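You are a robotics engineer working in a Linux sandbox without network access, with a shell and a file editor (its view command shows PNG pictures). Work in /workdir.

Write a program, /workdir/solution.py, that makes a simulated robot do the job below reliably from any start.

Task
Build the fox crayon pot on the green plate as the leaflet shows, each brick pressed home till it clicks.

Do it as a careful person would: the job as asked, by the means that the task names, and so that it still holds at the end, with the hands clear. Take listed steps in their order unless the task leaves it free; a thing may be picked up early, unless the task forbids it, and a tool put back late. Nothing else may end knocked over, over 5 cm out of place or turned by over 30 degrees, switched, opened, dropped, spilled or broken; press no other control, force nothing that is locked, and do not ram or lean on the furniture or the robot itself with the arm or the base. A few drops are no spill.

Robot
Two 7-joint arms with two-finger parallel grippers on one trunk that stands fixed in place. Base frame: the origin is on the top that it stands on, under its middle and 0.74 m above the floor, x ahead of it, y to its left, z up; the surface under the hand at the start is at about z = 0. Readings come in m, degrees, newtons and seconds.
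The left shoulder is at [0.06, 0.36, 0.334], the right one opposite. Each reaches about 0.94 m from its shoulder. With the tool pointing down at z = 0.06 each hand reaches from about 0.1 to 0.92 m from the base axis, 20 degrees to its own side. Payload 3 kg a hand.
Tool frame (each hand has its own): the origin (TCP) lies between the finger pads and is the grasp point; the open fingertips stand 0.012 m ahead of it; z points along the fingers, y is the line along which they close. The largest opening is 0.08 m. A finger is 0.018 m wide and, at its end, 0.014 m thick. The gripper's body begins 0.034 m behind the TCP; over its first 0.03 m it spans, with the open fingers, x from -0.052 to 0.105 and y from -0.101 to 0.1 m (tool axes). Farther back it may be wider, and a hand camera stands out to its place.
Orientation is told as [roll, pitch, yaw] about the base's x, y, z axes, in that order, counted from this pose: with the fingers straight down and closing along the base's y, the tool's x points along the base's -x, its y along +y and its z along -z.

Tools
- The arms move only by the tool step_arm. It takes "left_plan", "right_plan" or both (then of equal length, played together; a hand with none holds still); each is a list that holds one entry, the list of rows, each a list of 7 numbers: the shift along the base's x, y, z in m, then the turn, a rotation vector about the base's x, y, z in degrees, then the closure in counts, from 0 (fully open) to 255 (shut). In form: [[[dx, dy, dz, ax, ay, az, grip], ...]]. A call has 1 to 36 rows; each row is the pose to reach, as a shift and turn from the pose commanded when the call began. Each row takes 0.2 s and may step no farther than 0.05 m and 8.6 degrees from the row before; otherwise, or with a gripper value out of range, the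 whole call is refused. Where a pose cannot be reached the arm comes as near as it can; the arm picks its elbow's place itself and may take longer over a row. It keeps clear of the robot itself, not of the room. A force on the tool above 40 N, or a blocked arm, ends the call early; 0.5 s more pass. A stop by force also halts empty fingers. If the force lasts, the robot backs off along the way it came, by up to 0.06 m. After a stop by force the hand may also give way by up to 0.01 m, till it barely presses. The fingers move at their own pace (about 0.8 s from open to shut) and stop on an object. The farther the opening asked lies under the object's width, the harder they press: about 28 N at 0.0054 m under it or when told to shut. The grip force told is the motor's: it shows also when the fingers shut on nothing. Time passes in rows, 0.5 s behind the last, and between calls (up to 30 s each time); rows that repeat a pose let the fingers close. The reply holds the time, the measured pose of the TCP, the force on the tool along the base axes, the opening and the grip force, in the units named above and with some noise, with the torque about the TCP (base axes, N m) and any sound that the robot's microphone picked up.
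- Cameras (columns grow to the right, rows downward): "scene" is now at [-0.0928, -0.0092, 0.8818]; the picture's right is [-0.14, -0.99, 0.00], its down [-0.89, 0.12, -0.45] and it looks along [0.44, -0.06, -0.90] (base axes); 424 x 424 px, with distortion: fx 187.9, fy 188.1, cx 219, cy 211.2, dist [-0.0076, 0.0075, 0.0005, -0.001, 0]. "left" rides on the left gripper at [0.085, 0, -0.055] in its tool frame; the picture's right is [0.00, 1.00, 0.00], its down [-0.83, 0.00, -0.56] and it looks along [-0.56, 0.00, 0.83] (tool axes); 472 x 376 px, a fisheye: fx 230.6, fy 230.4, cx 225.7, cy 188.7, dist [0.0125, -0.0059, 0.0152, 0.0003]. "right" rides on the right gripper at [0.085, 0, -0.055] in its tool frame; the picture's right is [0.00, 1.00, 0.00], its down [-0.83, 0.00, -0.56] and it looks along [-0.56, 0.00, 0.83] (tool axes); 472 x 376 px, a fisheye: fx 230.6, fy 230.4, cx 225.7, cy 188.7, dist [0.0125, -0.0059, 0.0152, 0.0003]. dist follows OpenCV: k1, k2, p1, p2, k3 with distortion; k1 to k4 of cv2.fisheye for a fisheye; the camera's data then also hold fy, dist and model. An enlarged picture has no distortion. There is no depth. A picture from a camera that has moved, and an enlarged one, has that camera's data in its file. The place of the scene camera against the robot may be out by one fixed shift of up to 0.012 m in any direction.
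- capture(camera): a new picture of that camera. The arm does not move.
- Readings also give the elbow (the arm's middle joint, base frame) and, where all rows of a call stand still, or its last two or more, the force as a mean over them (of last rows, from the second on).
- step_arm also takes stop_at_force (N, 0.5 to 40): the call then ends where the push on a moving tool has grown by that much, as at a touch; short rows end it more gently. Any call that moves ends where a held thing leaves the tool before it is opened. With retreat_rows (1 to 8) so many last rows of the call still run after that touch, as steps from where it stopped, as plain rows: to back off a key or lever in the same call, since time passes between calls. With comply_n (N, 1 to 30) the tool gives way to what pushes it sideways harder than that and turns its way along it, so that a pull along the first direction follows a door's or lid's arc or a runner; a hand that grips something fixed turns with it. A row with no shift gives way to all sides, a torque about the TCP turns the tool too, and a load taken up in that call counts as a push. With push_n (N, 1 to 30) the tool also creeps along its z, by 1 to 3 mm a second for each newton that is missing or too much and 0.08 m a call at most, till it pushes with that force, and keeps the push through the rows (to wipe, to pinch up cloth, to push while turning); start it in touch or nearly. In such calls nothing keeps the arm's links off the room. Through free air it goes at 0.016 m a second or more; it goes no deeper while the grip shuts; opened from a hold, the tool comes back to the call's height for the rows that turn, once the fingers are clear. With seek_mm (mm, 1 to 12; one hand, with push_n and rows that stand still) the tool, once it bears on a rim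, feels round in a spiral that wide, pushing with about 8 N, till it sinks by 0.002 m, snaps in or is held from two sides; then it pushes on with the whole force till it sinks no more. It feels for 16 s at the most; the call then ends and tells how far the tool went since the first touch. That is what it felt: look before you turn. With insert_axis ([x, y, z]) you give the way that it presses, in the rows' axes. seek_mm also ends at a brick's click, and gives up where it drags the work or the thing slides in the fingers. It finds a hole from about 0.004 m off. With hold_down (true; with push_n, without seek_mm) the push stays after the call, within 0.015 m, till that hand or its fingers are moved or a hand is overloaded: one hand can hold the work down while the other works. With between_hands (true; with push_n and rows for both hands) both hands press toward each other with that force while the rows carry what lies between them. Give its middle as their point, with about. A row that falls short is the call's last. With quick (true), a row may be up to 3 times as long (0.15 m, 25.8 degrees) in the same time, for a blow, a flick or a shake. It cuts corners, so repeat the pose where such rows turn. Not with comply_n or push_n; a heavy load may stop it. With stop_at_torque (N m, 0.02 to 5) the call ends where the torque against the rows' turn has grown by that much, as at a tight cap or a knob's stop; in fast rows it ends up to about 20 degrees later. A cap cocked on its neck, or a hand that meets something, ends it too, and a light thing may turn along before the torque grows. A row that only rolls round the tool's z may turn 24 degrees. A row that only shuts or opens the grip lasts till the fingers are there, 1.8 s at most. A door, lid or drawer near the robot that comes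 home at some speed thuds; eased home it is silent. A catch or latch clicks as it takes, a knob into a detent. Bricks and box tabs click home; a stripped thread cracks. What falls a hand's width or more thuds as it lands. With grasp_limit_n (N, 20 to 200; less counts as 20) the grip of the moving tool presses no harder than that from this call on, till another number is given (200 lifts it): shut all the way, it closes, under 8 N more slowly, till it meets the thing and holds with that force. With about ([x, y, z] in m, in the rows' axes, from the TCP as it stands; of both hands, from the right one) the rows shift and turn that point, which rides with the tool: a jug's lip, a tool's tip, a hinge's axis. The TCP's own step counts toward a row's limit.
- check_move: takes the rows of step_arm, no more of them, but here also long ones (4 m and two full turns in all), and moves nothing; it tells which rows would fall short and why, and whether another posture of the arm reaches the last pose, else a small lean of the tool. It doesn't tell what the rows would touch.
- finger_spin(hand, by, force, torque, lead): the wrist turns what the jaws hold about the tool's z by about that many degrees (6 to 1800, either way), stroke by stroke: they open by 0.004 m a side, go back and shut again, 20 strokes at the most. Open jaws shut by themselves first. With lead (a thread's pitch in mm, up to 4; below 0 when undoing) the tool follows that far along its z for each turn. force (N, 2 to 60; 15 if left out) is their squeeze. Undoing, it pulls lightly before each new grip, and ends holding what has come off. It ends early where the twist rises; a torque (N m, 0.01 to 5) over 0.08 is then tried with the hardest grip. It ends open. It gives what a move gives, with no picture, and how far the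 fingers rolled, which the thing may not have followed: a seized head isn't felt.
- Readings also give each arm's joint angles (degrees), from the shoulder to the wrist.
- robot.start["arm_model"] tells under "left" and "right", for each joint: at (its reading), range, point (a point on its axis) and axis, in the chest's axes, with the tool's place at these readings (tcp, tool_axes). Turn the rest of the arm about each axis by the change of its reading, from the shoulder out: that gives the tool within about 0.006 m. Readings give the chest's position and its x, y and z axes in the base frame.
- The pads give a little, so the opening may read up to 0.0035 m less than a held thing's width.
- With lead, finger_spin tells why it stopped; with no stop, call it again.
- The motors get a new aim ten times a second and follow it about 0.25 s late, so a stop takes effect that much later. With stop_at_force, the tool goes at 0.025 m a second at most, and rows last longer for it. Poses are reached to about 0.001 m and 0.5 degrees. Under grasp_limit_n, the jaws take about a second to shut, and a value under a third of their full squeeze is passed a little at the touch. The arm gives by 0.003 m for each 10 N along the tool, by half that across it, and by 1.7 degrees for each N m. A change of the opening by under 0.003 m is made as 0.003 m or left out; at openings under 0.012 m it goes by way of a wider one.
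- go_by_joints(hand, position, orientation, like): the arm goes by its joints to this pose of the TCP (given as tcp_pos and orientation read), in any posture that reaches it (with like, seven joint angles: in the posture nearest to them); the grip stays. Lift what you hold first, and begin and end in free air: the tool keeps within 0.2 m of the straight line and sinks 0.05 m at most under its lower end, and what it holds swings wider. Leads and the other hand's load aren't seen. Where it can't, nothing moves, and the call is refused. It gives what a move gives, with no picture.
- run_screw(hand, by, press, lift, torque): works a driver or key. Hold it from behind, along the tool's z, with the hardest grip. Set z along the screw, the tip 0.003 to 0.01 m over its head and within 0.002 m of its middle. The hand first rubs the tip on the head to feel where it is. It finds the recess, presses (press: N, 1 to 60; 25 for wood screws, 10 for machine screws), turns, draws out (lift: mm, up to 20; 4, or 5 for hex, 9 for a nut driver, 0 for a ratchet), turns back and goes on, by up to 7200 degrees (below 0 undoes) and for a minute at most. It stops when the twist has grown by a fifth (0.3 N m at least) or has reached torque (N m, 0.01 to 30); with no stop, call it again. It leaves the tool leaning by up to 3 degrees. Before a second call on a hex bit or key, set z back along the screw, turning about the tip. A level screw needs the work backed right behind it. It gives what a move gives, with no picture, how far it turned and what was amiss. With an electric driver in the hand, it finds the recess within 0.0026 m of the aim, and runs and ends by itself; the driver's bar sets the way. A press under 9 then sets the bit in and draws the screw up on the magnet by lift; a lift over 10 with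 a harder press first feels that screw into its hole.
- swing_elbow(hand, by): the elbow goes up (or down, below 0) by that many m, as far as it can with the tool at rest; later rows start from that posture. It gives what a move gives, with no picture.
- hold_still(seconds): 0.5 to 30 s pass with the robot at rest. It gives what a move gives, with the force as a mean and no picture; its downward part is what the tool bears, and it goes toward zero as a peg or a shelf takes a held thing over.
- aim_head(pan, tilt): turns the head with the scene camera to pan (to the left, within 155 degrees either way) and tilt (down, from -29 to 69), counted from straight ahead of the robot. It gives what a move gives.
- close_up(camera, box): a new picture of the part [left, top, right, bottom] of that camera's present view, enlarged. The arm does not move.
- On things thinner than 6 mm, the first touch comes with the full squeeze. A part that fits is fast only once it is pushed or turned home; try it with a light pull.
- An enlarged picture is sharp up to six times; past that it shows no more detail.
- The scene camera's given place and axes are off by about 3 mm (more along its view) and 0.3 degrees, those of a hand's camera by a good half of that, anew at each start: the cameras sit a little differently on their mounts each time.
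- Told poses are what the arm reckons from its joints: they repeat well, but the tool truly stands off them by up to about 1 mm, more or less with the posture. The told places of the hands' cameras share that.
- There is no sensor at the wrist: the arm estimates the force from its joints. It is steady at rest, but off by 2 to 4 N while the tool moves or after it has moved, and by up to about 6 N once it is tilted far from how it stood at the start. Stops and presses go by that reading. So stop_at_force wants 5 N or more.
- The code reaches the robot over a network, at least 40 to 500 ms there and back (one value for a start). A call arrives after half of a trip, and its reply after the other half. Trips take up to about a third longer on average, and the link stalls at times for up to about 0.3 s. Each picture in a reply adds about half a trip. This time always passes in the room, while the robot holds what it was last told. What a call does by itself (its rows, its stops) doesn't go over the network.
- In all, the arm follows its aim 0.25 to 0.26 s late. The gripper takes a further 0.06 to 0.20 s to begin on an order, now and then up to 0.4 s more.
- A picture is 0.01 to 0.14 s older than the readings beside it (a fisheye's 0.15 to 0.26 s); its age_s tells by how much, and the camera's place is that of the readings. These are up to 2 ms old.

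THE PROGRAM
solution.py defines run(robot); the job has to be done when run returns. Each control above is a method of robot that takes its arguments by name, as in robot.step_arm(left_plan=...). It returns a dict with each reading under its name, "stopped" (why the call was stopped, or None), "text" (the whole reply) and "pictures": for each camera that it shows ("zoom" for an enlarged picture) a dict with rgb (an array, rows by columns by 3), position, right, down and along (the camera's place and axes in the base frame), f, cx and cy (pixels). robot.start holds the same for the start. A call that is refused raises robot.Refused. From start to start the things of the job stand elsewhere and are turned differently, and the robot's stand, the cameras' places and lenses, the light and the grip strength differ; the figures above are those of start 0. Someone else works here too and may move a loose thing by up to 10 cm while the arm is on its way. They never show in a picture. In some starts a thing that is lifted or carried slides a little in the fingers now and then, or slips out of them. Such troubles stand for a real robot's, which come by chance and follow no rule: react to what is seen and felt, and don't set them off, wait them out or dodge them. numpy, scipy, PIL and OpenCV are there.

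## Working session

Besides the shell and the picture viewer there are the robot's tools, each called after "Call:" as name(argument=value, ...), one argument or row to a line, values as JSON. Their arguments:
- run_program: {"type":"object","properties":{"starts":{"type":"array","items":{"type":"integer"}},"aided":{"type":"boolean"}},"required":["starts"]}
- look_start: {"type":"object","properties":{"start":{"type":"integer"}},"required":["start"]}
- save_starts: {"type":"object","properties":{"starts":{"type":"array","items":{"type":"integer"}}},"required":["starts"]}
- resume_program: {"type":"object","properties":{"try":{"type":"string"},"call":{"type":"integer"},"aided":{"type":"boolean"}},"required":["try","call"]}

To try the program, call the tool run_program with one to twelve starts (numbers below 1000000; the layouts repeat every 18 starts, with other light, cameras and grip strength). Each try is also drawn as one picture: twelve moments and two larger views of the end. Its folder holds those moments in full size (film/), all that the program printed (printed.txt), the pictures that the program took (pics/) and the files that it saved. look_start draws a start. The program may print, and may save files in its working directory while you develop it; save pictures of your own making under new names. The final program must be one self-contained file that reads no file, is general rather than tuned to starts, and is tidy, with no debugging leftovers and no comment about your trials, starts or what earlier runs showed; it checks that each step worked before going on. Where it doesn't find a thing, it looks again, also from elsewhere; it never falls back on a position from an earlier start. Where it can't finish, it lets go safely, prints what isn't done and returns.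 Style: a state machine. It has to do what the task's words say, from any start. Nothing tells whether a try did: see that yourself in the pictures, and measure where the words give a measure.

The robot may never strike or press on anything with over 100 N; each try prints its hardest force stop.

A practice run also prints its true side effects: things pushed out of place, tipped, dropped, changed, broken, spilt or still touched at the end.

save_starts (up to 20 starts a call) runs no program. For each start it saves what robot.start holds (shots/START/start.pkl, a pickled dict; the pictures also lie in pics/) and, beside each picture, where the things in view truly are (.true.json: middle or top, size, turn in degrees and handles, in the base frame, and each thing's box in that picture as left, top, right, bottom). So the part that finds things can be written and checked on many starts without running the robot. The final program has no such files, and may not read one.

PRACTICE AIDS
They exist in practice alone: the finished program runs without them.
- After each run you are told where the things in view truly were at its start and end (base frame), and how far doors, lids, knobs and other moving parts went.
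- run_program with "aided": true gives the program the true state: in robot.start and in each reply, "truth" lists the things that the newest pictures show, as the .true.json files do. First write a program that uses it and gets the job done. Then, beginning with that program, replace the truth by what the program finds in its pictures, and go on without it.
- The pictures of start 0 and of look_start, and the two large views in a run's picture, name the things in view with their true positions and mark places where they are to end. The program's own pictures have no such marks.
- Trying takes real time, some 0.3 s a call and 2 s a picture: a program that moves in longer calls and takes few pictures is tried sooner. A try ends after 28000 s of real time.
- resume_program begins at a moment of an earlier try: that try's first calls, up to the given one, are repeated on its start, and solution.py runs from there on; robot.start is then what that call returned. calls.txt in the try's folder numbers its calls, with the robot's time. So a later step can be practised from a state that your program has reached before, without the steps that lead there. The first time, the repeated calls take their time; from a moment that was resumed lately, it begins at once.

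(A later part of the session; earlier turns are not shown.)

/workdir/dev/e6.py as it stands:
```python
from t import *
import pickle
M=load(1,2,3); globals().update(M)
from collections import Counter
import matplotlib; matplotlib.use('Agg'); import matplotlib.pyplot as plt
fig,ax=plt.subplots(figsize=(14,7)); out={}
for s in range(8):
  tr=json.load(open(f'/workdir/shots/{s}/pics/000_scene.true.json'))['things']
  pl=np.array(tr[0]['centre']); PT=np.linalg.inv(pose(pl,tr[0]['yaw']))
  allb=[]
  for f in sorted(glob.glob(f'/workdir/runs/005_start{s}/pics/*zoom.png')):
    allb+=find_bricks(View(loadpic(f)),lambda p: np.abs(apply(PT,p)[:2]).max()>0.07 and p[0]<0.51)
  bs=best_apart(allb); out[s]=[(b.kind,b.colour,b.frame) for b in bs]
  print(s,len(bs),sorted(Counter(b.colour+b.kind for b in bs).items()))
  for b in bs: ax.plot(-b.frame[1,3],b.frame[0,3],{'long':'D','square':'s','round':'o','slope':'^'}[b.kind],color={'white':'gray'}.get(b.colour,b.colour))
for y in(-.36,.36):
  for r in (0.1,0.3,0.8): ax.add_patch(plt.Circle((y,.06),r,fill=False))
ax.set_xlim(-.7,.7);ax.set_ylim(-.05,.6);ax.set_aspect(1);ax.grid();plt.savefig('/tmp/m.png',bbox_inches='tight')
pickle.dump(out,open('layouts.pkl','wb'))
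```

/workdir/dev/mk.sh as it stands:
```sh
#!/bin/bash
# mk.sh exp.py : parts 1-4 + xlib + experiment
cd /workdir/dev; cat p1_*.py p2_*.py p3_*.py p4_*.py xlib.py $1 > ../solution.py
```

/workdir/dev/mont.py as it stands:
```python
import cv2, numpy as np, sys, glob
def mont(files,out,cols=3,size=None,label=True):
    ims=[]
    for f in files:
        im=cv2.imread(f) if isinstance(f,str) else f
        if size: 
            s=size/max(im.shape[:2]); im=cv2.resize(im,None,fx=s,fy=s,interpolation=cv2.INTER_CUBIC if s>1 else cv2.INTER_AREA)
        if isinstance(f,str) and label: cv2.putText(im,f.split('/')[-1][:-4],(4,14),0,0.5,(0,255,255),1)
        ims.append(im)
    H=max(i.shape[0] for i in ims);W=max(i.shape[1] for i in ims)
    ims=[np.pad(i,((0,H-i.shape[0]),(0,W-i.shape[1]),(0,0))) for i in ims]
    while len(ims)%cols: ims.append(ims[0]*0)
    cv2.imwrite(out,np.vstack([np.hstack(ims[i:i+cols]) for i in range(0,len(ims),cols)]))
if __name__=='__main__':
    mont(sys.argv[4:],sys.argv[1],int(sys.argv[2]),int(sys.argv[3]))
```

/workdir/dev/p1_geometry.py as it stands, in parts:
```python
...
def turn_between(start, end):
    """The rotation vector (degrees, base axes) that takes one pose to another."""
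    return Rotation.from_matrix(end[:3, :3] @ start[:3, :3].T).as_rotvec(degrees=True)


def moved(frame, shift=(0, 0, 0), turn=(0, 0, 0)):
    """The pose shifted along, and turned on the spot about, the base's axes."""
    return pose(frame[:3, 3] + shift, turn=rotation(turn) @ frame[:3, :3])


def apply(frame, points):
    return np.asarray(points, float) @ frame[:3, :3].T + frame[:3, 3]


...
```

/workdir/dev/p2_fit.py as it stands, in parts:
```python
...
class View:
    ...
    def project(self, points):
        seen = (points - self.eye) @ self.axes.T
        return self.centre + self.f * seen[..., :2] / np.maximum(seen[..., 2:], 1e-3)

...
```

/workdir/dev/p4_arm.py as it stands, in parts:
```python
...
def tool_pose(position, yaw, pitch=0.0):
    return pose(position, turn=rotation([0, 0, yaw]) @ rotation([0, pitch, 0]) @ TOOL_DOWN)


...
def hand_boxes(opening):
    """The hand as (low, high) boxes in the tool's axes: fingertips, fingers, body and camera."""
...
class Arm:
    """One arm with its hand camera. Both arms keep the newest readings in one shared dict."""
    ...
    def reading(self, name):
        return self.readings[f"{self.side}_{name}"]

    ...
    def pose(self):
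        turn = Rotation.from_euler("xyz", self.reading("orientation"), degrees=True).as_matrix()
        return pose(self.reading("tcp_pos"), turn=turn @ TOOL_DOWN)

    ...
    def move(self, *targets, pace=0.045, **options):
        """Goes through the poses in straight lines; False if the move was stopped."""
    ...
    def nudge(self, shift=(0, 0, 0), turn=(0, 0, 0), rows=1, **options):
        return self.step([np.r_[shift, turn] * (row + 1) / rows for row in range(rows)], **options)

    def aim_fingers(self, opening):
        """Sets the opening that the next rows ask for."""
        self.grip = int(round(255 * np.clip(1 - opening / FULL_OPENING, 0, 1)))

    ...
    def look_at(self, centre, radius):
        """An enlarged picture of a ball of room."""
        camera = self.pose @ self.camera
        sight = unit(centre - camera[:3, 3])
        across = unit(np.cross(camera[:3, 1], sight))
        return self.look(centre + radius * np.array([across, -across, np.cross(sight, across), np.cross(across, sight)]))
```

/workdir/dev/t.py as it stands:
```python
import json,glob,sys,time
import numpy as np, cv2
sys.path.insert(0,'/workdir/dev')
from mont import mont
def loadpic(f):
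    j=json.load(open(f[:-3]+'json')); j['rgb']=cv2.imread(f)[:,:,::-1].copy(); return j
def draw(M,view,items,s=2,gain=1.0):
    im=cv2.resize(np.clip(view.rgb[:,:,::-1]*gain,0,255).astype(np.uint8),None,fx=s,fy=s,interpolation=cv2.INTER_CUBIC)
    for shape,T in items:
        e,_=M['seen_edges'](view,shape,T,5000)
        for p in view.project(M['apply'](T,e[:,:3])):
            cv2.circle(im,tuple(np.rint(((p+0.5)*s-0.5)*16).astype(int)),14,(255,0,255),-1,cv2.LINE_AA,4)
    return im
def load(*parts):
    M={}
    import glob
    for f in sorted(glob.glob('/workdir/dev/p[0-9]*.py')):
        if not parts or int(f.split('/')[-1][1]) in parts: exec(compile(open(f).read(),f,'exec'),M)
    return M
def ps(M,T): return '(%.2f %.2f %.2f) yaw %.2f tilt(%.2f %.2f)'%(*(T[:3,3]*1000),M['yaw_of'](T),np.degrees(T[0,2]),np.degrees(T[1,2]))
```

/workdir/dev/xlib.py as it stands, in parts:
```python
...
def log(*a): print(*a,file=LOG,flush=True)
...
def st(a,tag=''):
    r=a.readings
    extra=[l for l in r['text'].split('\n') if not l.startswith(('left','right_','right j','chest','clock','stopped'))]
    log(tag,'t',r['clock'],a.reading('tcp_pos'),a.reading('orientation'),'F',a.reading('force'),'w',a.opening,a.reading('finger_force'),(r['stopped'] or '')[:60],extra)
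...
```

```bash
cd /workdir/dev; python3 - <<'E'
s=open('e6.py').read().split('\n')
s=[l for l in s if not any(k in l for k in('matplotlib','ax.','for y in'))]
s.insert(4,"out={}") if False else None
t='\n'.join(s).replace("fig,ax=plt.subplots(figsize=(14,7)); out={}","out={}")
t+='''
im=np.full((650,1400,3),255,np.uint8); P=lambda x,y:(int(700-y*1000),int(600-x*1000))
for y in(-.36,.36):
  for r in (100,300,800): cv2.circle(im,P(.06,y),r,(0,0,0))
C={'orange':(0,120,255),'white':(160,160,160),'blue':(255,0,0),'black':(0,0,0),'brown':(20,60,120)}
for s in out:
  for k,c,T in out[s]: cv2.putText(im,str(s),tuple(np.add(P(*T[:2,3]),(-5,5)).tolist()),0,0.55,C[c],2)
cv2.imwrite('/tmp/m.png',im)
'''
open('e6.py','w').write(t)
E
python3 e6.py 2>&1 | tail -20
```

```text
0 20 [('blackround', 1), ('blueround', 2), ('brownslope', 2), ('orangelong', 8), ('orangesquare', 3), ('whitelong', 1), ('whiteround', 1), ('whitesquare', 2)]
1 20 [('blackround', 1), ('blueround', 1), ('brownslope', 3), ('orangelong', 8), ('orangesquare', 3), ('whitelong', 1), ('whiteround', 2), ('whitesquare', 1)]
2 20 [('blackround', 1), ('blueround', 2), ('brownslope', 2), ('orangelong', 8), ('orangesquare', 3), ('whitelong', 1), ('whiteround', 1), ('whitesquare', 2)]
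3 19 [('blueround', 2), ('brownslope', 4), ('orangelong', 6), ('orangesquare', 4), ('whitelong', 1), ('whiteround', 1), ('whitesquare', 1)]
4 20 [('blackround', 1), ('blueround', 2), ('brownslope', 2), ('orangelong', 8), ('orangesquare', 3), ('whitelong', 1), ('whiteround', 1), ('whitesquare', 2)]
5 19 [('blackround', 1), ('blueround', 2), ('brownslope', 2), ('orangelong', 8), ('orangesquare', 3), ('whitelong', 1), ('whiteround', 1), ('whitesquare', 1)]
6 18 [('brownslope', 4), ('orangelong', 7), ('orangesquare', 4), ('whitelong', 1), ('whiteround', 1), ('whitesquare', 1)]
7 20 [('blackround', 1), ('blueround', 2), ('brownslope', 2), ('orangelong', 8), ('orangesquare', 3), ('whitelong', 1), ('whiteround', 1), ('whitesquare', 2)]
```

View /tmp/m.png

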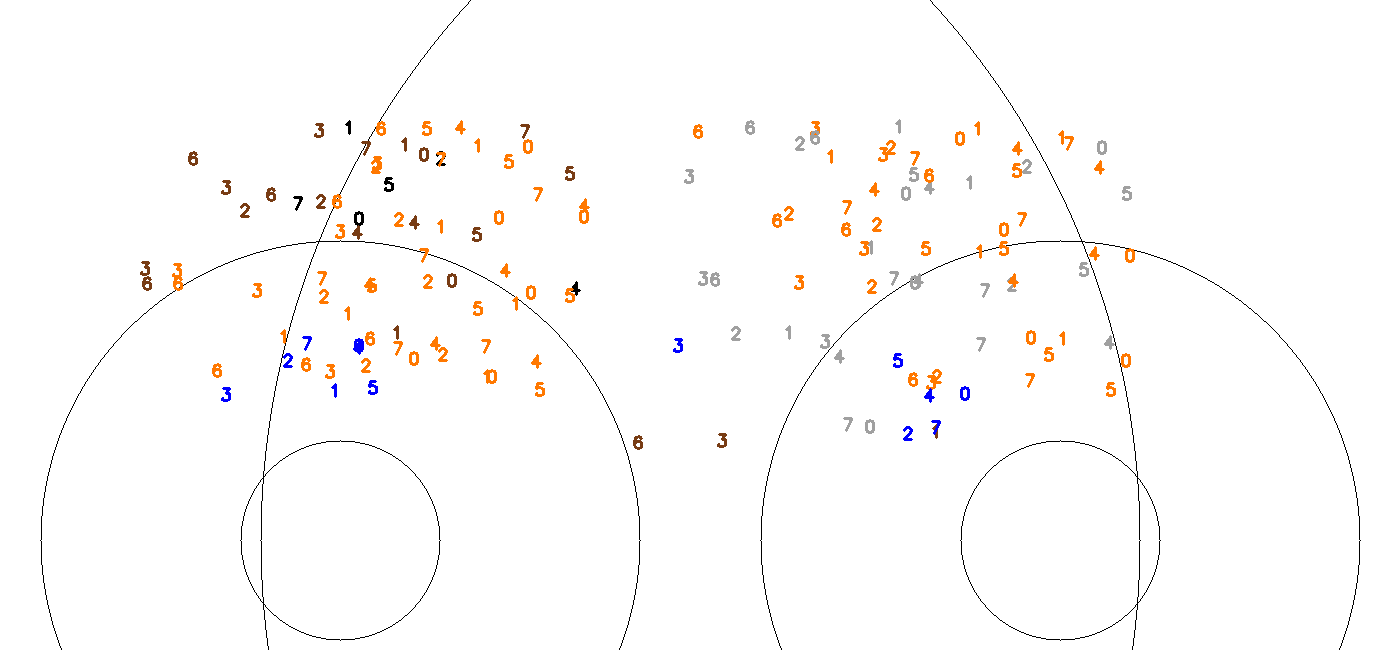

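```bash
cd /workdir/dev; cat > x4.py <<'E'
def run(robot):
    rd=dict(robot.start); a=Arm(robot,'right',rd); b=Arm(robot,'left',rd)
    for h in (a,b): h.move(moved(h.pose,(0,0,0.35-h.pose[2,3])))
    b.move(tool_pose([0.36,0.68,0.35],20)); st(b); log(b.reading('joint angles'))
    a.move(tool_pose([0.36,-0.0,0.16],45)); log(a.reading('joint angles'))
    S=a.pose; robot.capture(camera='scene')
    import re
    def probe(x,y,rel):
        az=np.degrees(np.arctan2(y+.36,x-.06))
        rows=[[x-S[0,3],y-S[1,3],z-S[2,3],0,0,az+rel-45,0] for z in (0.14,0.02)]
        t=robot.check_move(right_plan=[rows])['text']
        if 'fall short:' not in t: probe.ok=t; return '.'
        c='B' if "robot's body" in t else 'A' if 'other arm' in t else (re.findall(r'joint (\d)',t) or ['?'])[0]
        if c=='?': log(t)
        return c.lower() if 'short: row 2 ' in t else c
    for x in (0.46,0.38,0.34,0.30,0.26,0.22,0.18,0.14,0.10):
        ys=[y for y in (0.54,0.48,0.42,0.36,0.3,0.24,0.18,0.1,0,-0.06,-0.12,-0.2,-0.36,-0.44) if np.hypot(x-.06,y+.36)>0.24 and np.hypot(x-.06,y-.36)>0.13]
        log(x,' '.join('%.2f:'%y+''.join(probe(x,y,rel) for rel in (-70,-20,30,90,140,180)) for y in ys))
    log(probe.ok)
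E
./mk.sh x4.py
```

```text
(no output)
```

Call:
run_program(
  starts=[4],
)

```text
start 4: the program ran to its end; ended at 64 s after 617 calls; force stops 0; side effects: none; picture: runs/010_start4/film.png
truly, at the start (base frame, m): green base plate middle [0.39, -0.009, 0.005], turned 179.0 degrees; white two-by-four brick middle [0.317, -0.215, 0.018], turned 90.0 degrees; white two-by-two brick middle [0.411, -0.225, 0.018], turned 88.0 degrees; white two-by-two brick middle [0.241, -0.133, 0.015], turned 12.0 degrees; orange two-by-two brick middle [0.407, -0.172, 0.018], turned 152.0 degrees; orange two-by-four brick middle [0.345, -0.39, 0.018], turned -155.0 degrees; orange two-by-four brick middle [0.472, 0.239, 0.018], turned -128.0 degrees; orange two-by-four brick middle [0.448, -0.314, 0.018], turned 167.0 degrees; orange two-by-four brick middle [0.256, 0.265, 0.018], turned 92.0 degrees; orange two-by-four brick middle [0.239, 0.164, 0.018], turned -119.0 degrees; orange two-by-four brick middle [0.318, -0.31, 0.018], turned -89.0 degrees; black round brick middle [0.311, 0.125, 0.018], turned 136.0 degrees; orange two-by-two brick middle [0.327, 0.197, 0.018], turned -15.0 degrees; orange two-by-four brick middle [0.315, 0.33, 0.018], turned -88.0 degrees; orange two-by-four brick middle [0.394, 0.115, 0.018], turned -65.0 degrees; orange two-by-two brick middle [0.43, -0.395, 0.018], turned -84.0 degrees
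truly, at the end (base frame, m): green base plate middle [0.39, -0.009, 0.005], turned 179.0 degrees; white two-by-four brick middle [0.317, -0.215, 0.018], turned 90.0 degrees; white two-by-two brick middle [0.411, -0.225, 0.018], turned 88.0 degrees; white two-by-two brick middle [0.241, -0.133, 0.015], turned 12.0 degrees; orange two-by-two brick middle [0.407, -0.172, 0.018], turned 152.0 degrees; orange two-by-four brick middle [0.472, 0.239, 0.018], turned -128.0 degrees; orange two-by-four brick middle [0.448, -0.314, 0.018], turned 167.0 degrees; orange two-by-four brick middle [0.256, 0.265, 0.018], turned 92.0 degrees; orange two-by-four brick middle [0.239, 0.164, 0.018], turned -119.0 degrees; black round brick middle [0.311, 0.125, 0.018], turned 136.0 degrees; orange two-by-two brick middle [0.327, 0.197, 0.018], turned -15.0 degrees; orange two-by-four brick middle [0.315, 0.33, 0.018], turned -88.0 degrees; orange two-by-four brick middle [0.394, 0.115, 0.018], turned -65.0 degrees; blue round brick middle [0.201, -0.226, 0.015], turned -159.0 degrees; blue round brick middle [0.253, 0.342, 0.018], turned 89.0 degrees; brown two-by-two sloped brick middle [0.378, 0.285, 0.018], turned 87.0 degrees
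```

```bash
cd /workdir; cat runs/010_start4/log.txt | cut -c1-320 | awk '!s[substr($0,1,70)]++'
```

```text
 t 6.3 [0.3611, 0.6792, 0.3498] [0.1, -0.3, 19.9] F [-0.8, 1.1, 0.5] w 0.0802 0.0  []
[-15.5, -22.7, -28.7, 136.9, -11.9, 63.5, -17.1]
[24.7, 3.9, 25.1, 143.5, -3.0, 32.9, 7.5]
right hand would fall short: row 1, 2 (row 1: the arm is stretched; short by 0.185 m and 16.0 degrees; no clear posture reaches the last pose from here)
0.46 0.54:?????? 0.48:?????? 0.42:?????? 0.36:?????? 0.30:...... 0.24:...... 0.18:...... 0.10:...... 0.00:...... -0.06:...... -0.12:...... -0.20:...... -0.36:...... -0.44:......
0.38 0.54:?????? 0.48:?????? 0.42:?????? 0.36:...... 0.30:...... 0.24:...... 0.18:...... 0.10:...... 0.00:...... -0.06:...... -0.12:...... -0.20:...... -0.36:...... -0.44:......
0.34 0.54:?????? 0.48:?????? 0.42:?????? 0.36:...... 0.30:...... 0.24:...... 0.18:...... 0.10:...... 0.00:...... -0.06:...... -0.12:...... -0.20:...... -0.36:.4444b -0.44:.44444
0.3 0.54:?????? 0.48:?????? 0.42:?????? 0.36:...... 0.30:...... 0.24:...... 0.18:...... 0.10:...... 0.00:...... -0.06:...... -0.12:...... -0.20:.....4 -0.44:BBBBBB
0.26 0.54:AAA??? 0.48:AAAAAA 0.42:AAAAAA 0.36:A.b..b 0.30:...... 0.24:...... 0.18:...... 0.10:...... 0.00:...... -0.06:...... -0.12:...... -0.20:244.24
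0.22 0.54:AAAAAA 0.48:AAAAAA 0.42:AAAAAA 0.36:AAAAAA 0.30:bbb.bb 0.24:.b..bb 0.18:...... 0.10:...... 0.00:...... -0.06:...... -0.12:.44444
0.18 0.54:AAAAAA 0.48:AAAAAA 0.42:AAAAAA 0.30:AAAAAA 0.24:aAAAAA 0.18:...... 0.10:...... 0.00:...... -0.06:...... -0.12:.....4
0.14 0.54:AAAAAA 0.48:AAAAAA 0.24:AAAAAA 0.18:b...b. 0.10:...... 0.00:b..... -0.06:...... -0.12:444224
0.1 0.54:AAAAAA 0.18:AAAAAA 0.10:...... 0.00:bbb..b -0.06:.b..bb -0.12:444224
every row is in reach
```

```bash
cd /workdir/dev; cat > x4.py <<'E'
def run(robot):
    rd=dict(robot.start); a=Arm(robot,'right',rd); b=Arm(robot,'left',rd)
    for h in (a,b): h.move(moved(h.pose,(0,0,0.35-h.pose[2,3])))
    b.move(tool_pose([0.36,0.68,0.35],20))
    a.move(tool_pose([0.42,-0.3,0.16],45)); log(a.reading('joint angles'))
    S=a.pose; seen={}
    import re
    def probe(r,az,rel):
        x,y=.06+r*np.cos(np.radians(az)),-.36+r*np.sin(np.radians(az))
        rows=[[x-S[0,3],y-S[1,3],0.025-S[2,3],0,0,az+rel-45,0]]
        t=robot.check_move(right_plan=[rows])['text']
        if 'fall short:' not in t: return '.'
        k=t.split(';',2)[-1]
        c='P' if 'another posture' in k and 'no ' not in k else 'L' if 'lean' in k else 'x'
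        if len([v for v in seen.values() if v==c])<4 and k not in seen: seen[k]=c; log('   ',c,r,az,rel,k)
        return c
    for r in (0.28,0.25,0.22,0.19,0.16,0.14):
        log(r,' '.join('%d:'%az+''.join(probe(r,az,rel) for rel in (-135,-90,-45,0,45,90,135,180)) for az in (-40,0,45)))
    import json; json.dump(robot.start['arm_model'],open('model.json','w'))
E
./mk.sh x4.py
```

```text
(no output)
```

Call:
run_program(
  starts=[4],
)

```text
start 4: the program ran to its end; ended at 21 s after 148 calls; force stops 0; side effects: none; picture: runs/011_start4/film.png
truly, at the start (base frame, m): green base plate middle [0.39, -0.009, 0.005], turned 179.0 degrees; white two-by-four brick middle [0.317, -0.215, 0.018], turned 90.0 degrees; white two-by-two brick middle [0.411, -0.225, 0.018], turned 88.0 degrees; white two-by-two brick middle [0.241, -0.133, 0.015], turned 12.0 degrees; orange two-by-two brick middle [0.407, -0.172, 0.018], turned 152.0 degrees; orange two-by-four brick middle [0.345, -0.39, 0.018], turned -155.0 degrees; orange two-by-four brick middle [0.472, 0.239, 0.018], turned -128.0 degrees; orange two-by-four brick middle [0.448, -0.314, 0.018], turned 167.0 degrees; orange two-by-four brick middle [0.256, 0.265, 0.018], turned 92.0 degrees; orange two-by-four brick middle [0.239, 0.164, 0.018], turned -119.0 degrees; orange two-by-four brick middle [0.318, -0.31, 0.018], turned -89.0 degrees; black round brick middle [0.311, 0.125, 0.018], turned 136.0 degrees; orange two-by-two brick middle [0.327, 0.197, 0.018], turned -15.0 degrees; orange two-by-four brick middle [0.315, 0.33, 0.018], turned -88.0 degrees; orange two-by-four brick middle [0.394, 0.115, 0.018], turned -65.0 degrees; orange two-by-two brick middle [0.43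, -0.395, 0.018], turned -84.0 degrees
truly, at the end (base frame, m): green base plate middle [0.39, -0.009, 0.005], turned 179.0 degrees; white two-by-four brick middle [0.317, -0.215, 0.018], turned 90.0 degrees; white two-by-two brick middle [0.411, -0.225, 0.018], turned 88.0 degrees; white two-by-two brick middle [0.241, -0.133, 0.015], turned 12.0 degrees; orange two-by-two brick middle [0.407, -0.172, 0.018], turned 152.0 degrees; orange two-by-four brick middle [0.345, -0.39, 0.018], turned -155.0 degrees; orange two-by-four brick middle [0.472, 0.239, 0.018], turned -128.0 degrees; orange two-by-four brick middle [0.448, -0.314, 0.018], turned 167.0 degrees; orange two-by-four brick middle [0.256, 0.265, 0.018], turned 92.0 degrees; orange two-by-four brick middle [0.239, 0.164, 0.018], turned -119.0 degrees; orange two-by-four brick middle [0.318, -0.31, 0.018], turned -89.0 degrees; black round brick middle [0.311, 0.125, 0.018], turned 136.0 degrees; orange two-by-two brick middle [0.327, 0.197, 0.018], turned -15.0 degrees; orange two-by-four brick middle [0.315, 0.33, 0.018], turned -88.0 degrees; orange two-by-four brick middle [0.394, 0.115, 0.018], turned -65.0 degrees; orange two-by-two brick middle [0.43, -0.395, 0.018], turned -84.0 degrees
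```

```bash
cd /workdir; cat runs/011_start4/log.txt | cut -c1-320; python3 -c "
import json
m=json.load(open('runs/011_start4/model.json')); print(m.keys()); print(m['right']); print(m['left']['range'])"
```

```text
[10.2, -11.8, -0.7, 162.2, -0.6, 29.8, -35.1]
    P 0.28 -40 180  another posture of the arm reaches the last pose)
0.28 -40:.......P 0:........ 45:........
0.25 -40:.......P 0:.......P 45:.......P
0.22 -40:PP.....P 0:.......P 45:.......P
    x 0.19 -40 -90  no clear posture reaches the last pose from here; it does with the tool turned by [10.0, 11.0, 0.0] degrees about the base axes)
    x 0.19 -40 90  no clear posture reaches the last pose from here; it does with the tool turned by [-1.0, 15.0, 0.0] degrees about the base axes)
    x 0.19 0 -90  no clear posture reaches the last pose from here; it does with the tool turned by [0.0, 15.0, 0.0] degrees about the base axes)
    x 0.19 45 -90  no clear posture reaches the last pose from here; it does with the tool turned by [-21.0, 21.0, 0.0] degrees about the base axes)
0.19 -40:PxPxPxPP 0:PxPxPxPP 45:PxPxPxPP
0.16 -40:xxxxxxPP 0:xxxxxxPP 45:xxxxxxxP
0.14 -40:xxxxxxxx 0:xxxxxxxx 45:xxxxxxxx
dict_keys(['left', 'right'])
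{'at': [4.24, -8.14, 5.35, 140.98, 0.86, 47.09, 8.88], 'range': [[-164.0, 164.0], [-99.0, 99.0], [-164.0, 164.0], [6.0, 174.0], [-164.0, 164.0], [-33.0, 179.0], [-209.0, 119.0]], 'point': [[0.06, -0.36, 0.0], [0.06, -0.36, 0.0], [0.0154, -0.3633, 0.3129], [0.0959, -0.3496, 0.3245], [0.4292, -0.2963, 0.1237], [0.4292, -0.2963, 0.1237], [0.5162, -0.2829, 0.0167]], 'axis': [[0.0, 0.0, 1.0], [-0.0738, 0.9973, 0.0], [-0.1412, -0.0105, 0.9899], [-0.1657, 0.9861, -0.0132], [0.7242, 0.1125, -0.6804], [-0.1556, 0.9878, -0.0022], [0.001, -0.0021, -1.0]], 'slides': [False, False, False, False, False, False, False], 'tcp': [0.5163, -0.2831, -0.0833], 'tool_axes': [[-1.0, -0.0012, -0.001], [-0.0012, 1.0, -0.0021], [0.001, -0.0021, -1.0]]}
[[-164.0, 164.0], [-99.0, 99.0], [-164.0, 164.0], [6.0, 174.0], [-164.0, 164.0], [-33.0, 179.0], [-209.0, 119.0]]
```

```bash
cd /workdir/dev; cat > x4.py <<'E'
import re
def run(robot):
    rd=dict(robot.start); a=Arm(robot,'right',rd); b=Arm(robot,'left',rd)
    for h in (a,b): h.move(moved(h.pose,(0,0,0.35-h.pose[2,3])))
    b.move(tool_pose([0.36,0.68,0.35],20))
    a.move(tool_pose([0.42,-0.3,0.16],45)); log(a.reading('joint angles'))
    P=lambda r,az,z: np.array([.06+r*np.cos(np.radians(az)),-.36+r*np.sin(np.radians(az)),z])
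    def probe(pts,turn):
        S=a.pose
        t=robot.check_move(right_plan=[[[*(p-S[:3,3]),0,0,turn] for p in pts]])['text']
        if 'fall short:' not in t: return '. '
        c='B' if "robot's body" in t else 'A' if 'other arm' in t else (re.findall(r'joint (\d)',t) or ['?'])[0]
        return c+'abcde'[int(re.findall(r'row (\d)',t)[0])-1]
    rels=(-135,-90,-45,0,45,90,135,180,225)
    log('low path',rels)
    for r in (0.25,0.22,0.19,0.17,0.15):
        log(r,' | '.join('%d: '%az+' '.join(probe([P(.34,az,.06),P(r,az,.06),P(r,az,.025)],az+rel-45) for rel in rels) for az in (-20,45)))
    for like in ([0,0,0,165,150,-20,-45],[0,0,0,165,-150,-20,-45]):
      for yaw in (180,):
        try:
            rd.update(robot.go_by_joints(hand='right',position=list(P(.22,0,.13)),orientation=[0,0,yaw],like=like))
        except robot.Refused as e:
            log('refused',e); continue
        log('flipped',a.reading('joint angles'),a.reading('tcp_pos'),a.reading('orientation'),rd['clock'],rd['stopped'])
        robot.capture(camera='scene')
        for r in (0.28,0.25,0.22,0.19,0.17,0.15):
            log(r,' | '.join('%d: '%az+' '.join(probe([P(r,az,.08),P(r,az,.025),P(r,az,.08)],az+rel-180) for rel in (0,45,90,135,180,225,270,315,360)) for az in (-20,45)))
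E
./mk.sh x4.py
```

```text
(no output)
```

Call:
run_program(
  starts=[4],
)

```text
start 4: the program crashed; ended at 8 s after 5 calls; force stops 0; side effects: none; picture: runs/012_start4/film.png
truly, at the start (base frame, m): green base plate middle [0.39, -0.009, 0.005], turned 179.0 degrees; white two-by-four brick middle [0.317, -0.215, 0.018], turned 90.0 degrees; white two-by-two brick middle [0.411, -0.225, 0.018], turned 88.0 degrees; white two-by-two brick middle [0.241, -0.133, 0.015], turned 12.0 degrees; orange two-by-two brick middle [0.407, -0.172, 0.018], turned 152.0 degrees; orange two-by-four brick middle [0.345, -0.39, 0.018], turned -155.0 degrees; orange two-by-four brick middle [0.472, 0.239, 0.018], turned -128.0 degrees; orange two-by-four brick middle [0.448, -0.314, 0.018], turned 167.0 degrees; orange two-by-four brick middle [0.256, 0.265, 0.018], turned 92.0 degrees; orange two-by-four brick middle [0.239, 0.164, 0.018], turned -119.0 degrees; orange two-by-four brick middle [0.318, -0.31, 0.018], turned -89.0 degrees; black round brick middle [0.311, 0.125, 0.018], turned 136.0 degrees; orange two-by-two brick middle [0.327, 0.197, 0.018], turned -15.0 degrees; orange two-by-four brick middle [0.315, 0.33, 0.018], turned -88.0 degrees; orange two-by-four brick middle [0.394, 0.115, 0.018], turned -65.0 degrees; orange two-by-two brick middle [0.43, -0.395, 0.018], turned -84.0 degrees
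truly, at the end (base frame, m): green base plate middle [0.39, -0.009, 0.005], turned 179.0 degrees; white two-by-four brick middle [0.317, -0.215, 0.018], turned 90.0 degrees; white two-by-two brick middle [0.411, -0.225, 0.018], turned 88.0 degrees; white two-by-two brick middle [0.241, -0.133, 0.015], turned 12.0 degrees; orange two-by-two brick middle [0.407, -0.172, 0.018], turned 152.0 degrees; orange two-by-four brick middle [0.345, -0.39, 0.018], turned -155.0 degrees; orange two-by-four brick middle [0.472, 0.239, 0.018], turned -128.0 degrees; orange two-by-four brick middle [0.448, -0.314, 0.018], turned 167.0 degrees; orange two-by-four brick middle [0.256, 0.265, 0.018], turned 92.0 degrees; orange two-by-four brick middle [0.239, 0.164, 0.018], turned -119.0 degrees; orange two-by-four brick middle [0.318, -0.31, 0.018], turned -89.0 degrees; black round brick middle [0.311, 0.125, 0.018], turned 136.0 degrees; orange two-by-two brick middle [0.327, 0.197, 0.018], turned -15.0 degrees; orange two-by-four brick middle [0.315, 0.33, 0.018], turned -88.0 degrees; orange two-by-four brick middle [0.394, 0.115, 0.018], turned -65.0 degrees; orange two-by-two brick middle [0.43, -0.395, 0.018], turned -84.0 degrees
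Traceback (most recent call last):
  File "solution.py", line 681, in run
    log(r,' | '.join('%d: '%az+' '.join(probe([P(.34,az,.06),P(r,az,.06),P(r,az,.025)],az+rel-45) for rel in rels) for az in (-20,45)))
          ~~~~~~~~~~^^^^^^^^^^^^^^^^^^^^^^^^^^^^^^^^^^^^^^^^^^^^^^^^^^^^^^^^^^^^^^^^^^^^^^^^^^^^^^^^^^^^^^^^^^^^^^^^^^^^^^^^^^^^^^^^^^
  File "solution.py", line 681, in <genexpr>
    log(r,' | '.join('%d: '%az+' '.join(probe([P(.34,az,.06),P(r,az,.06),P(r,az,.025)],az+rel-45) for rel in rels) for az in (-20,45)))
                               ~~~~~~~~^^^^^^^^^^^^^^^^^^^^^^^^^^^^^^^^^^^^^^^^^^^^^^^^^^^^^^^^^^^^^^^^^^^^^^^^^^^
  File "solution.py", line 681, in <genexpr>
    log(r,' | '.join('%d: '%az+' '.join(probe([P(.34,az,.06),P(r,az,.06),P(r,az,.025)],az+rel-45) for rel in rels) for az in (-20,45)))
                                        ~~~~~^^^^^^^^^^^^^^^^^^^^^^^^^^^^^^^^^^^^^^^^^^^^^^^^^^^^
  File "solution.py", line 674, in probe
    t=robot.check_move(right_plan=[[[*(p-S[:3,3]),0,0,turn] for p in pts]])['text']
      ~~~~~~~~~~~~~~~~^^^^^^^^^^^^^^^^^^^^^^^^^^^^^^^^^^^^^^^^^^^^^^^^^^^^^
Refused: a row must be a list of 7 entries
```

```bash
cd /workdir; cat $(ls -d runs/* | tail -1)/log.txt | cut -c1-320
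```

```text
[10.2, -11.8, -0.7, 162.2, -0.6, 29.8, -35.1]
low path (-135, -90, -45, 0, 45, 90, 135, 180, 225)
```

```bash
cd /workdir/dev; sed -i 's/0,0,turn\] for p in pts/0,0,turn,0] for p in pts/' x4.py; ./mk.sh x4.py
```

```text
(no output)
```

Call:
run_program(
  starts=[4],
)

```text
start 4: the program ran to its end; ended at 48 s after 314 calls; force stops 0; side effects: none; picture: runs/013_start4/film.png
truly, at the start (base frame, m): green base plate middle [0.39, -0.009, 0.005], turned 179.0 degrees; white two-by-four brick middle [0.317, -0.215, 0.018], turned 90.0 degrees; white two-by-two brick middle [0.411, -0.225, 0.018], turned 88.0 degrees; white two-by-two brick middle [0.241, -0.133, 0.015], turned 12.0 degrees; orange two-by-two brick middle [0.407, -0.172, 0.018], turned 152.0 degrees; orange two-by-four brick middle [0.345, -0.39, 0.018], turned -155.0 degrees; orange two-by-four brick middle [0.472, 0.239, 0.018], turned -128.0 degrees; orange two-by-four brick middle [0.448, -0.314, 0.018], turned 167.0 degrees; orange two-by-four brick middle [0.256, 0.265, 0.018], turned 92.0 degrees; orange two-by-four brick middle [0.239, 0.164, 0.018], turned -119.0 degrees; orange two-by-four brick middle [0.318, -0.31, 0.018], turned -89.0 degrees; black round brick middle [0.311, 0.125, 0.018], turned 136.0 degrees; orange two-by-two brick middle [0.327, 0.197, 0.018], turned -15.0 degrees; orange two-by-four brick middle [0.315, 0.33, 0.018], turned -88.0 degrees; orange two-by-four brick middle [0.394, 0.115, 0.018], turned -65.0 degrees; orange two-by-two brick middle [0.43, -0.395, 0.018], turned -84.0 degrees
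truly, at the end (base frame, m): green base plate middle [0.39, -0.009, 0.005], turned 179.0 degrees; white two-by-four brick middle [0.317, -0.215, 0.018], turned 90.0 degrees; white two-by-two brick middle [0.411, -0.225, 0.018], turned 88.0 degrees; white two-by-two brick middle [0.241, -0.133, 0.015], turned 12.0 degrees; orange two-by-two brick middle [0.407, -0.172, 0.018], turned 152.0 degrees; orange two-by-four brick middle [0.345, -0.39, 0.018], turned -155.0 degrees; orange two-by-four brick middle [0.472, 0.239, 0.018], turned -128.0 degrees; orange two-by-four brick middle [0.448, -0.314, 0.018], turned 167.0 degrees; orange two-by-four brick middle [0.256, 0.265, 0.018], turned 92.0 degrees; orange two-by-four brick middle [0.239, 0.164, 0.018], turned -119.0 degrees; orange two-by-four brick middle [0.318, -0.31, 0.018], turned -89.0 degrees; black round brick middle [0.311, 0.125, 0.018], turned 136.0 degrees; orange two-by-two brick middle [0.327, 0.197, 0.018], turned -15.0 degrees; orange two-by-four brick middle [0.315, 0.33, 0.018], turned -88.0 degrees; orange two-by-four brick middle [0.394, 0.115, 0.018], turned -65.0 degrees; orange two-by-two brick middle [0.43, -0.395, 0.018], turned -84.0 degrees
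```

```bash
cd /workdir; cat $(ls -d runs/* | tail -1)/log.txt | cut -c1-320
```

```text
[10.2, -11.8, -0.7, 162.2, -0.6, 29.8, -35.1]
low path (-135, -90, -45, 0, 45, 90, 135, 180, 225)
0.25 -20: .  .  .  .  .  .  .  4b Bb | 45: .  .  .  .  .  .  .  Bb Bb
0.22 -20: 4b 4b 4b 4b 4b 4b 4b 4b Bb | 45: 4b 4b 4b 4b 4b 4b 4b 4b Bb
0.19 -20: Bb Bb Bb Bb Bb Bb Bb 4b Bb | 45: 4b 4b 4b 4b 4b 4b 4b 4b Bb
0.17 -20: 4b 4b 4b 4b 4b 4b 4b 4b Bb | 45: 4b 4b 4b 4b 4b 4b 4b Bb Bb
0.15 -20: 4b 4b 4b 4b 4b 4b 4b 4b Bb | 45: 4b 4b 4b 4b 4b 4b 4b 4b Bb
flipped [84.9, -12.6, -75.7, 159.0, 152.7, -26.9, 34.5] [0.2798, -0.3604, 0.1302] [-0.2, -0.2, 179.8] 20.4 None
0.28 -20: 5a 5a .  .  .  .  .  .  .  | 45: 5a 1a 1a 1a 1a 1a 1a 1a 1a
0.25 -20: 5a 5a 3b .  .  .  .  .  .  | 45: 5a 1a 1a 1b 1b 1b 1b 1b 1b
0.22 -20: 5a 5a 3b 3b 1b .  .  .  .  | 45: Ba Ba 1a 1b 1b 1b 1b Ba Ba
0.19 -20: Ba Ba Ba 1b 1b 1b Ba Ba Ba | 45: Ba Ba Ba Ba Ba Ba Ba Ba Ba
0.17 -20: Ba Ba Ba Ba Ba Ba Ba Ba Ba | 45: Ba Ba Ba Ba Ba Ba Ba Ba Ba
0.15 -20: Ba Ba Ba Ba Ba Ba Ba Ba Ba | 45: Ba Ba Ba Ba Ba Ba Ba Ba Ba
flipped [-81.8, -9.0, 74.5, 158.2, -159.5, -25.5, -26.1] [0.2803, -0.3603, 0.1296] [0.0, 0.1, -180.0] 37.8 None
0.28 -20: .  .  .  .  .  .  .  1b 1a | 45: .  .  .  .  .  .  .  .  . 
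0.25 -20: .  .  .  .  .  .  .  1b 1a | 45: .  .  .  .  .  .  .  .  3b
0.22 -20: Bb Bb Bb Bb Bb Bb Bb 1b 1b | 45: Ba Ba Ba 3b 3b 3b 3b Ba Ba
0.19 -20: Ba Ba Ba Ba Bb Bb Ba Ba Ba | 45: Ba Ba Ba Ba Ba Ba Ba Ba Ba
0.17 -20: Ba Ba Ba Ba Ba Ba Ba Ba Ba | 45: Ba Ba Ba Ba Ba Ba Ba Ba Ba
0.15 -20: Ba Ba Ba Ba Ba Ba Ba Ba Ba | 45: Ba Ba Ba Ba Ba Ba Ba Ba Ba
```

```bash
cd /workdir/dev; cat > x4.py <<'E'
import re
def run(robot):
    rd=dict(robot.start); a=Arm(robot,'right',rd); b=Arm(robot,'left',rd)
    for h in (a,b): h.move(moved(h.pose,(0,0,0.35-h.pose[2,3])))
    b.move(tool_pose([0.36,0.68,0.35],20))
    def probe(poses):
        S=a.pose
        t=robot.check_move(right_plan=[[[*(p[:3,3]-S[:3,3]),*turn_between(S,p),0] for p in poses]])['text']
        if 'fall short:' not in t: return '. '
        c='B' if "robot's body" in t else 'A' if 'other arm' in t else (re.findall(r'joint (\d)',t) or ['?'])[0]
        return c+'abcde'[int(re.findall(r'row (\d)',t)[0])-1]
    P=lambda r,az,z: np.array([.06+r*np.cos(np.radians(az)),-.36+r*np.sin(np.radians(az)),z])
    a.move(tool_pose([0.42,-0.3,0.16],45)); log(a.reading('joint angles'))
    ds=(-70,-45,-20,0,20,45,70)
    log('near arm; delta',ds)
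    for r in (0.25,0.22,0.19,0.17,0.15):
        log(r,' | '.join('%d: '%ph+' '.join(probe([tool_pose(p,10+d,ph) for p in (P(.36,10,.1),P(r+.02,10,.06),P(r,10,.025))]) for d in ds) for ph in (15,25,35,45)))
    a.move(tool_pose([0.42,-0.3,0.16],170)); log(a.reading('joint angles'))
    for r in (0.22,0.19,0.17,0.15):
        log(r,' | '.join('%d: '%ph+' '.join(probe([tool_pose(p,190+d,ph) for p in (P(.36,10,.1),P(r+.02,10,.06),P(r,10,.025))]) for d in ds[:5]) for ph in (-12,-22,-32)))
    a.move(tool_pose([0.36,0.05,0.16],0)); log(a.reading('joint angles'))
    ds=(-100,-70,-45,-20,0,20)
    log('far arm; yaw',ds)
    for x,y in ((.165,.2),(.19,.26),(.21,.33),(.21,.37),(.21,.41),(.205,.47),(.25,.42)):
        log((x,y),' | '.join('%d: '%ph+' '.join(probe([tool_pose(p,d,ph) for p in ((x+.1,y-.05,.1),(x+.02,y,.06),(x,y,.025))]) for d in ds) for ph in (15,25,35,45)))
E
./mk.sh x4.py
```

```text
(no output)
```

Call:
run_program(
  starts=[4],
)

```text
start 4: the program ran to its end; ended at 50 s after 375 calls; force stops 0; side effects: none; picture: runs/014_start4/film.png
truly, at the start (base frame, m): green base plate middle [0.39, -0.009, 0.005], turned 179.0 degrees; white two-by-four brick middle [0.317, -0.215, 0.018], turned 90.0 degrees; white two-by-two brick middle [0.411, -0.225, 0.018], turned 88.0 degrees; white two-by-two brick middle [0.241, -0.133, 0.015], turned 12.0 degrees; orange two-by-two brick middle [0.407, -0.172, 0.018], turned 152.0 degrees; orange two-by-four brick middle [0.345, -0.39, 0.018], turned -155.0 degrees; orange two-by-four brick middle [0.472, 0.239, 0.018], turned -128.0 degrees; orange two-by-four brick middle [0.448, -0.314, 0.018], turned 167.0 degrees; orange two-by-four brick middle [0.256, 0.265, 0.018],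 turned 92.0 degrees; orange two-by-four brick middle [0.239, 0.164, 0.018], turned -119.0 degrees; orange two-by-four brick middle [0.318, -0.31, 0.018], turned -89.0 degrees; black round brick middle [0.311, 0.125, 0.018], turned 136.0 degrees; orange two-by-two brick middle [0.327, 0.197, 0.018], turned -15.0 degrees; orange two-by-four brick middle [0.315, 0.33, 0.018], turned -88.0 degrees; orange two-by-four brick middle [0.394, 0.115, 0.018], turned -65.0 degrees; orange two-by-two brick middle [0.43, -0.395, 0.018], turned -84.0 degrees
truly, at the end (base frame, m): green base plate middle [0.39, -0.009, 0.005], turned 179.0 degrees; white two-by-four brick middle [0.317, -0.215, 0.018], turned 90.0 degrees; white two-by-two brick middle [0.411, -0.225, 0.018], turned 88.0 degrees; white two-by-two brick middle [0.241, -0.133, 0.015], turned 12.0 degrees; orange two-by-two brick middle [0.407, -0.172, 0.018], turned 152.0 degrees; orange two-by-four brick middle [0.345, -0.39, 0.018], turned -155.0 degrees; orange two-by-four brick middle [0.472, 0.239, 0.018], turned -128.0 degrees; orange two-by-four brick middle [0.448, -0.314, 0.018], turned 167.0 degrees; orange two-by-four brick middle [0.256, 0.265, 0.018], turned 92.0 degrees; orange two-by-four brick middle [0.239, 0.164, 0.018], turned -119.0 degrees; orange two-by-four brick middle [0.318, -0.31, 0.018], turned -89.0 degrees; black round brick middle [0.311, 0.125, 0.018], turned 136.0 degrees; orange two-by-two brick middle [0.327, 0.197, 0.018], turned -15.0 degrees; orange two-by-four brick middle [0.315, 0.33, 0.018], turned -88.0 degrees; orange two-by-four brick middle [0.394, 0.115, 0.018], turned -65.0 degrees; orange two-by-two brick middle [0.43, -0.395, 0.018], turned -84.0 degrees
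```

```bash
cd /workdir; cat $(ls -d runs/* | tail -1)/log.txt | cut -c1-320
```

```text
[10.1, -11.9, -0.7, 162.1, -0.7, 30.0, -35.1]
near arm; delta (-70, -45, -20, 0, 20, 45, 70)
0.25 15: .  .  .  .  .  .  .  | 25: .  .  .  .  .  .  .  | 35: .  .  .  .  .  .  .  | 45: .  .  .  .  .  .  . 
0.22 15: .  .  .  .  .  .  .  | 25: .  .  .  .  .  .  .  | 35: .  .  .  .  .  .  .  | 45: .  .  .  .  .  .  . 
0.19 15: 4b .  .  .  .  .  4b | 25: .  .  .  .  .  .  .  | 35: .  .  .  .  .  .  .  | 45: .  .  .  .  .  .  . 
0.17 15: 4b 4b 4b 4b Bb 4b 4b | 25: 4b .  Bc Bc Bc .  4b | 35: Bc .  .  .  .  .  Bc | 45: Bc .  .  .  .  .  Bc
0.15 15: 4b 4b 4b 4b 4b 4b 4b | 25: 4b 4b Bc Bc Bc 4b 4b | 35: Bb .  Bc Bc Bc .  4b | 45: Bb .  .  .  .  .  Bb
[26.4, -12.3, -18.6, 162.2, -8.1, 29.8, -154.9]
0.22 -12: .  .  .  .  4b | -22: .  .  .  .  .  | -32: .  .  .  .  . 
0.19 -12: 4b 4b 4b 4b 4b | -22: .  .  .  .  4c | -32: .  .  .  .  . 
0.17 -12: 4b 4b 4b 4b 4b | -22: 4b .  .  4b Bb | -32: Bc .  .  .  . 
0.15 -12: 4b 4b 4b 4b 4b | -22: 4b 4b 4b 4b 4b | -32: 4b .  .  .  4c
[38.9, 9.3, 14.7, 135.6, -4.7, 35.5, 57.8]
far arm; yaw (-100, -70, -45, -20, 0, 20)
(0.165, 0.2) 15: Bb Bc Bc .  .  Bc | 25: .  .  .  .  .  Bc | 35: .  .  .  .  .  .  | 45: .  .  .  .  .  . 
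(0.19, 0.26) 15: Bb Bc Bb Bb Bc Bc | 25: Ab Bc Bc Bc .  Bc | 35: Bc .  .  .  .  .  | 45: .  .  .  .  .  . 
(0.21, 0.33) 15: Ba Ab Ab Bb Bb Bb | 25: Ab Bb Bc Bc Bc Bc | 35: Ab Bc .  Bc Bc .  | 45: Bb Bc .  .  .  ?b
(0.21, 0.37) 15: Aa Ab Bc Bb Bb Bb | 25: Aa Ab Bc Bc Bc Bc | 35: Ab Bb .  .  Bc ?a | 45: Ab Bb .  .  .  ?a
(0.21, 0.41) 15: Aa Ab Ab Bc Bb ?b | 25: Aa Ab Bc .  ?b ?a | 35: Aa Bb Bc .  ?a ?a | 45: Bb Bb Bc .  ?a ?a
(0.205, 0.47) 15: Aa Aa ?b ?a ?a ?a | 25: Aa Ab Bc ?a ?a ?a | 35: Aa Ab Bc ?a ?a ?a | 45: Aa Bb Bc ?a ?a ?a
(0.25, 0.42) 15: Ba Ab .  .  ?b ?a | 25: Ba Ab .  .  ?a ?a | 35: Ab .  .  ?b ?a ?a | 45: Ab .  .  ?b ?a ?a
```

```bash
cd /workdir/dev; cat > x4.py <<'E'
def run(robot):
    rd=dict(robot.start); a=Arm(robot,'right',rd); b=Arm(robot,'left',rd)
    for h in (a,b): h.move(moved(h.pose,(0,0,0.35-h.pose[2,3])))
    b.move(tool_pose([0.36,0.5,0.35],-45),tool_pose([0.36,0.12,0.2],-90,-60))
    for k,(yaw,pitch,op) in enumerate([(0,0,.08),(90,0,.04),(-90,0,.04),(90,-35,.04),(-90,35,.04),(180,0,.04)]):
        a.aim_fingers(op)
        a.move(tool_pose([0.36,-0.1,0.22],yaw,pitch)); a.nudge(rows=2)
        v=b.look_at(apply(a.pose,[0.01,0,-0.05]),0.125)
        im=cv2.resize(v.rgb[:,:,::-1],None,fx=1.4,fy=1.4,interpolation=cv2.INTER_CUBIC).copy()
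        import itertools
        for lo,hi in hand_boxes(a.opening):
            c=np.array(list(itertools.product(*zip(lo,hi)))); p=(v.project(apply(a.pose,c))+.5)*1.4-.5
            for i in range(8):
                for j in range(i):
                    if bin(i^j).count('1')==1: cv2.line(im,tuple(np.rint(p[i]).astype(int).tolist()),tuple(np.rint(p[j]).astype(int).tolist()),(255,0,255),1)
        cv2.imwrite('h%d.jpg'%k,im)
E
./mk.sh x4.py
```

```text
(no output)
```

Call:
run_program(
  starts=[4],
)

```text
start 4: the program ran to its end; ended at 41 s after 25 calls; force stops 0; side effects: none; picture: runs/015_start4/film.png
truly, at the start (base frame, m): green base plate middle [0.39, -0.009, 0.005], turned 179.0 degrees; white two-by-four brick middle [0.317, -0.215, 0.018], turned 90.0 degrees; white two-by-two brick middle [0.411, -0.225, 0.018], turned 88.0 degrees; white two-by-two brick middle [0.241, -0.133, 0.015], turned 12.0 degrees; orange two-by-two brick middle [0.407, -0.172, 0.018], turned 152.0 degrees; orange two-by-four brick middle [0.345, -0.39, 0.018], turned -155.0 degrees; orange two-by-four brick middle [0.472, 0.239, 0.018], turned -128.0 degrees; orange two-by-four brick middle [0.448, -0.314, 0.018], turned 167.0 degrees; orange two-by-four brick middle [0.256, 0.265, 0.018], turned 92.0 degrees; orange two-by-four brick middle [0.239, 0.164, 0.018], turned -119.0 degrees; orange two-by-four brick middle [0.318, -0.31, 0.018], turned -89.0 degrees; black round brick middle [0.311, 0.125, 0.018], turned 136.0 degrees; orange two-by-two brick middle [0.327, 0.197, 0.018], turned -15.0 degrees; orange two-by-four brick middle [0.315, 0.33, 0.018], turned -88.0 degrees; orange two-by-four brick middle [0.394, 0.115,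 0.018], turned -65.0 degrees; orange two-by-two brick middle [0.43, -0.395, 0.018], turned -84.0 degrees
truly, at the end (base frame, m): green base plate middle [0.39, -0.009, 0.005], turned 179.0 degrees; white two-by-four brick middle [0.317, -0.215, 0.018], turned 90.0 degrees; white two-by-two brick middle [0.411, -0.225, 0.018], turned 88.0 degrees; white two-by-two brick middle [0.241, -0.133, 0.015], turned 12.0 degrees; orange two-by-two brick middle [0.407, -0.172, 0.018], turned 152.0 degrees; orange two-by-four brick middle [0.345, -0.39, 0.018], turned -155.0 degrees; orange two-by-four brick middle [0.472, 0.239, 0.018], turned -128.0 degrees; orange two-by-four brick middle [0.448, -0.314, 0.018], turned 167.0 degrees; orange two-by-four brick middle [0.256, 0.265, 0.018], turned 92.0 degrees; orange two-by-four brick middle [0.239, 0.164, 0.018], turned -119.0 degrees; orange two-by-four brick middle [0.318, -0.31, 0.018], turned -89.0 degrees; black round brick middle [0.311, 0.125, 0.018], turned 136.0 degrees; orange two-by-two brick middle [0.327, 0.197, 0.018], turned -15.0 degrees; orange two-by-four brick middle [0.315, 0.33, 0.018], turned -88.0 degrees; orange two-by-four brick middle [0.394, 0.115, 0.018], turned -65.0 degrees; orange two-by-two brick middle [0.43, -0.395, 0.018], turned -84.0 degrees
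```

```bash
cd /workdir; python3 dev/mont.py /tmp/m.png 3 600 $(ls -d runs/* | tail -1)/h?.jpg
```

```text
(no output)
```

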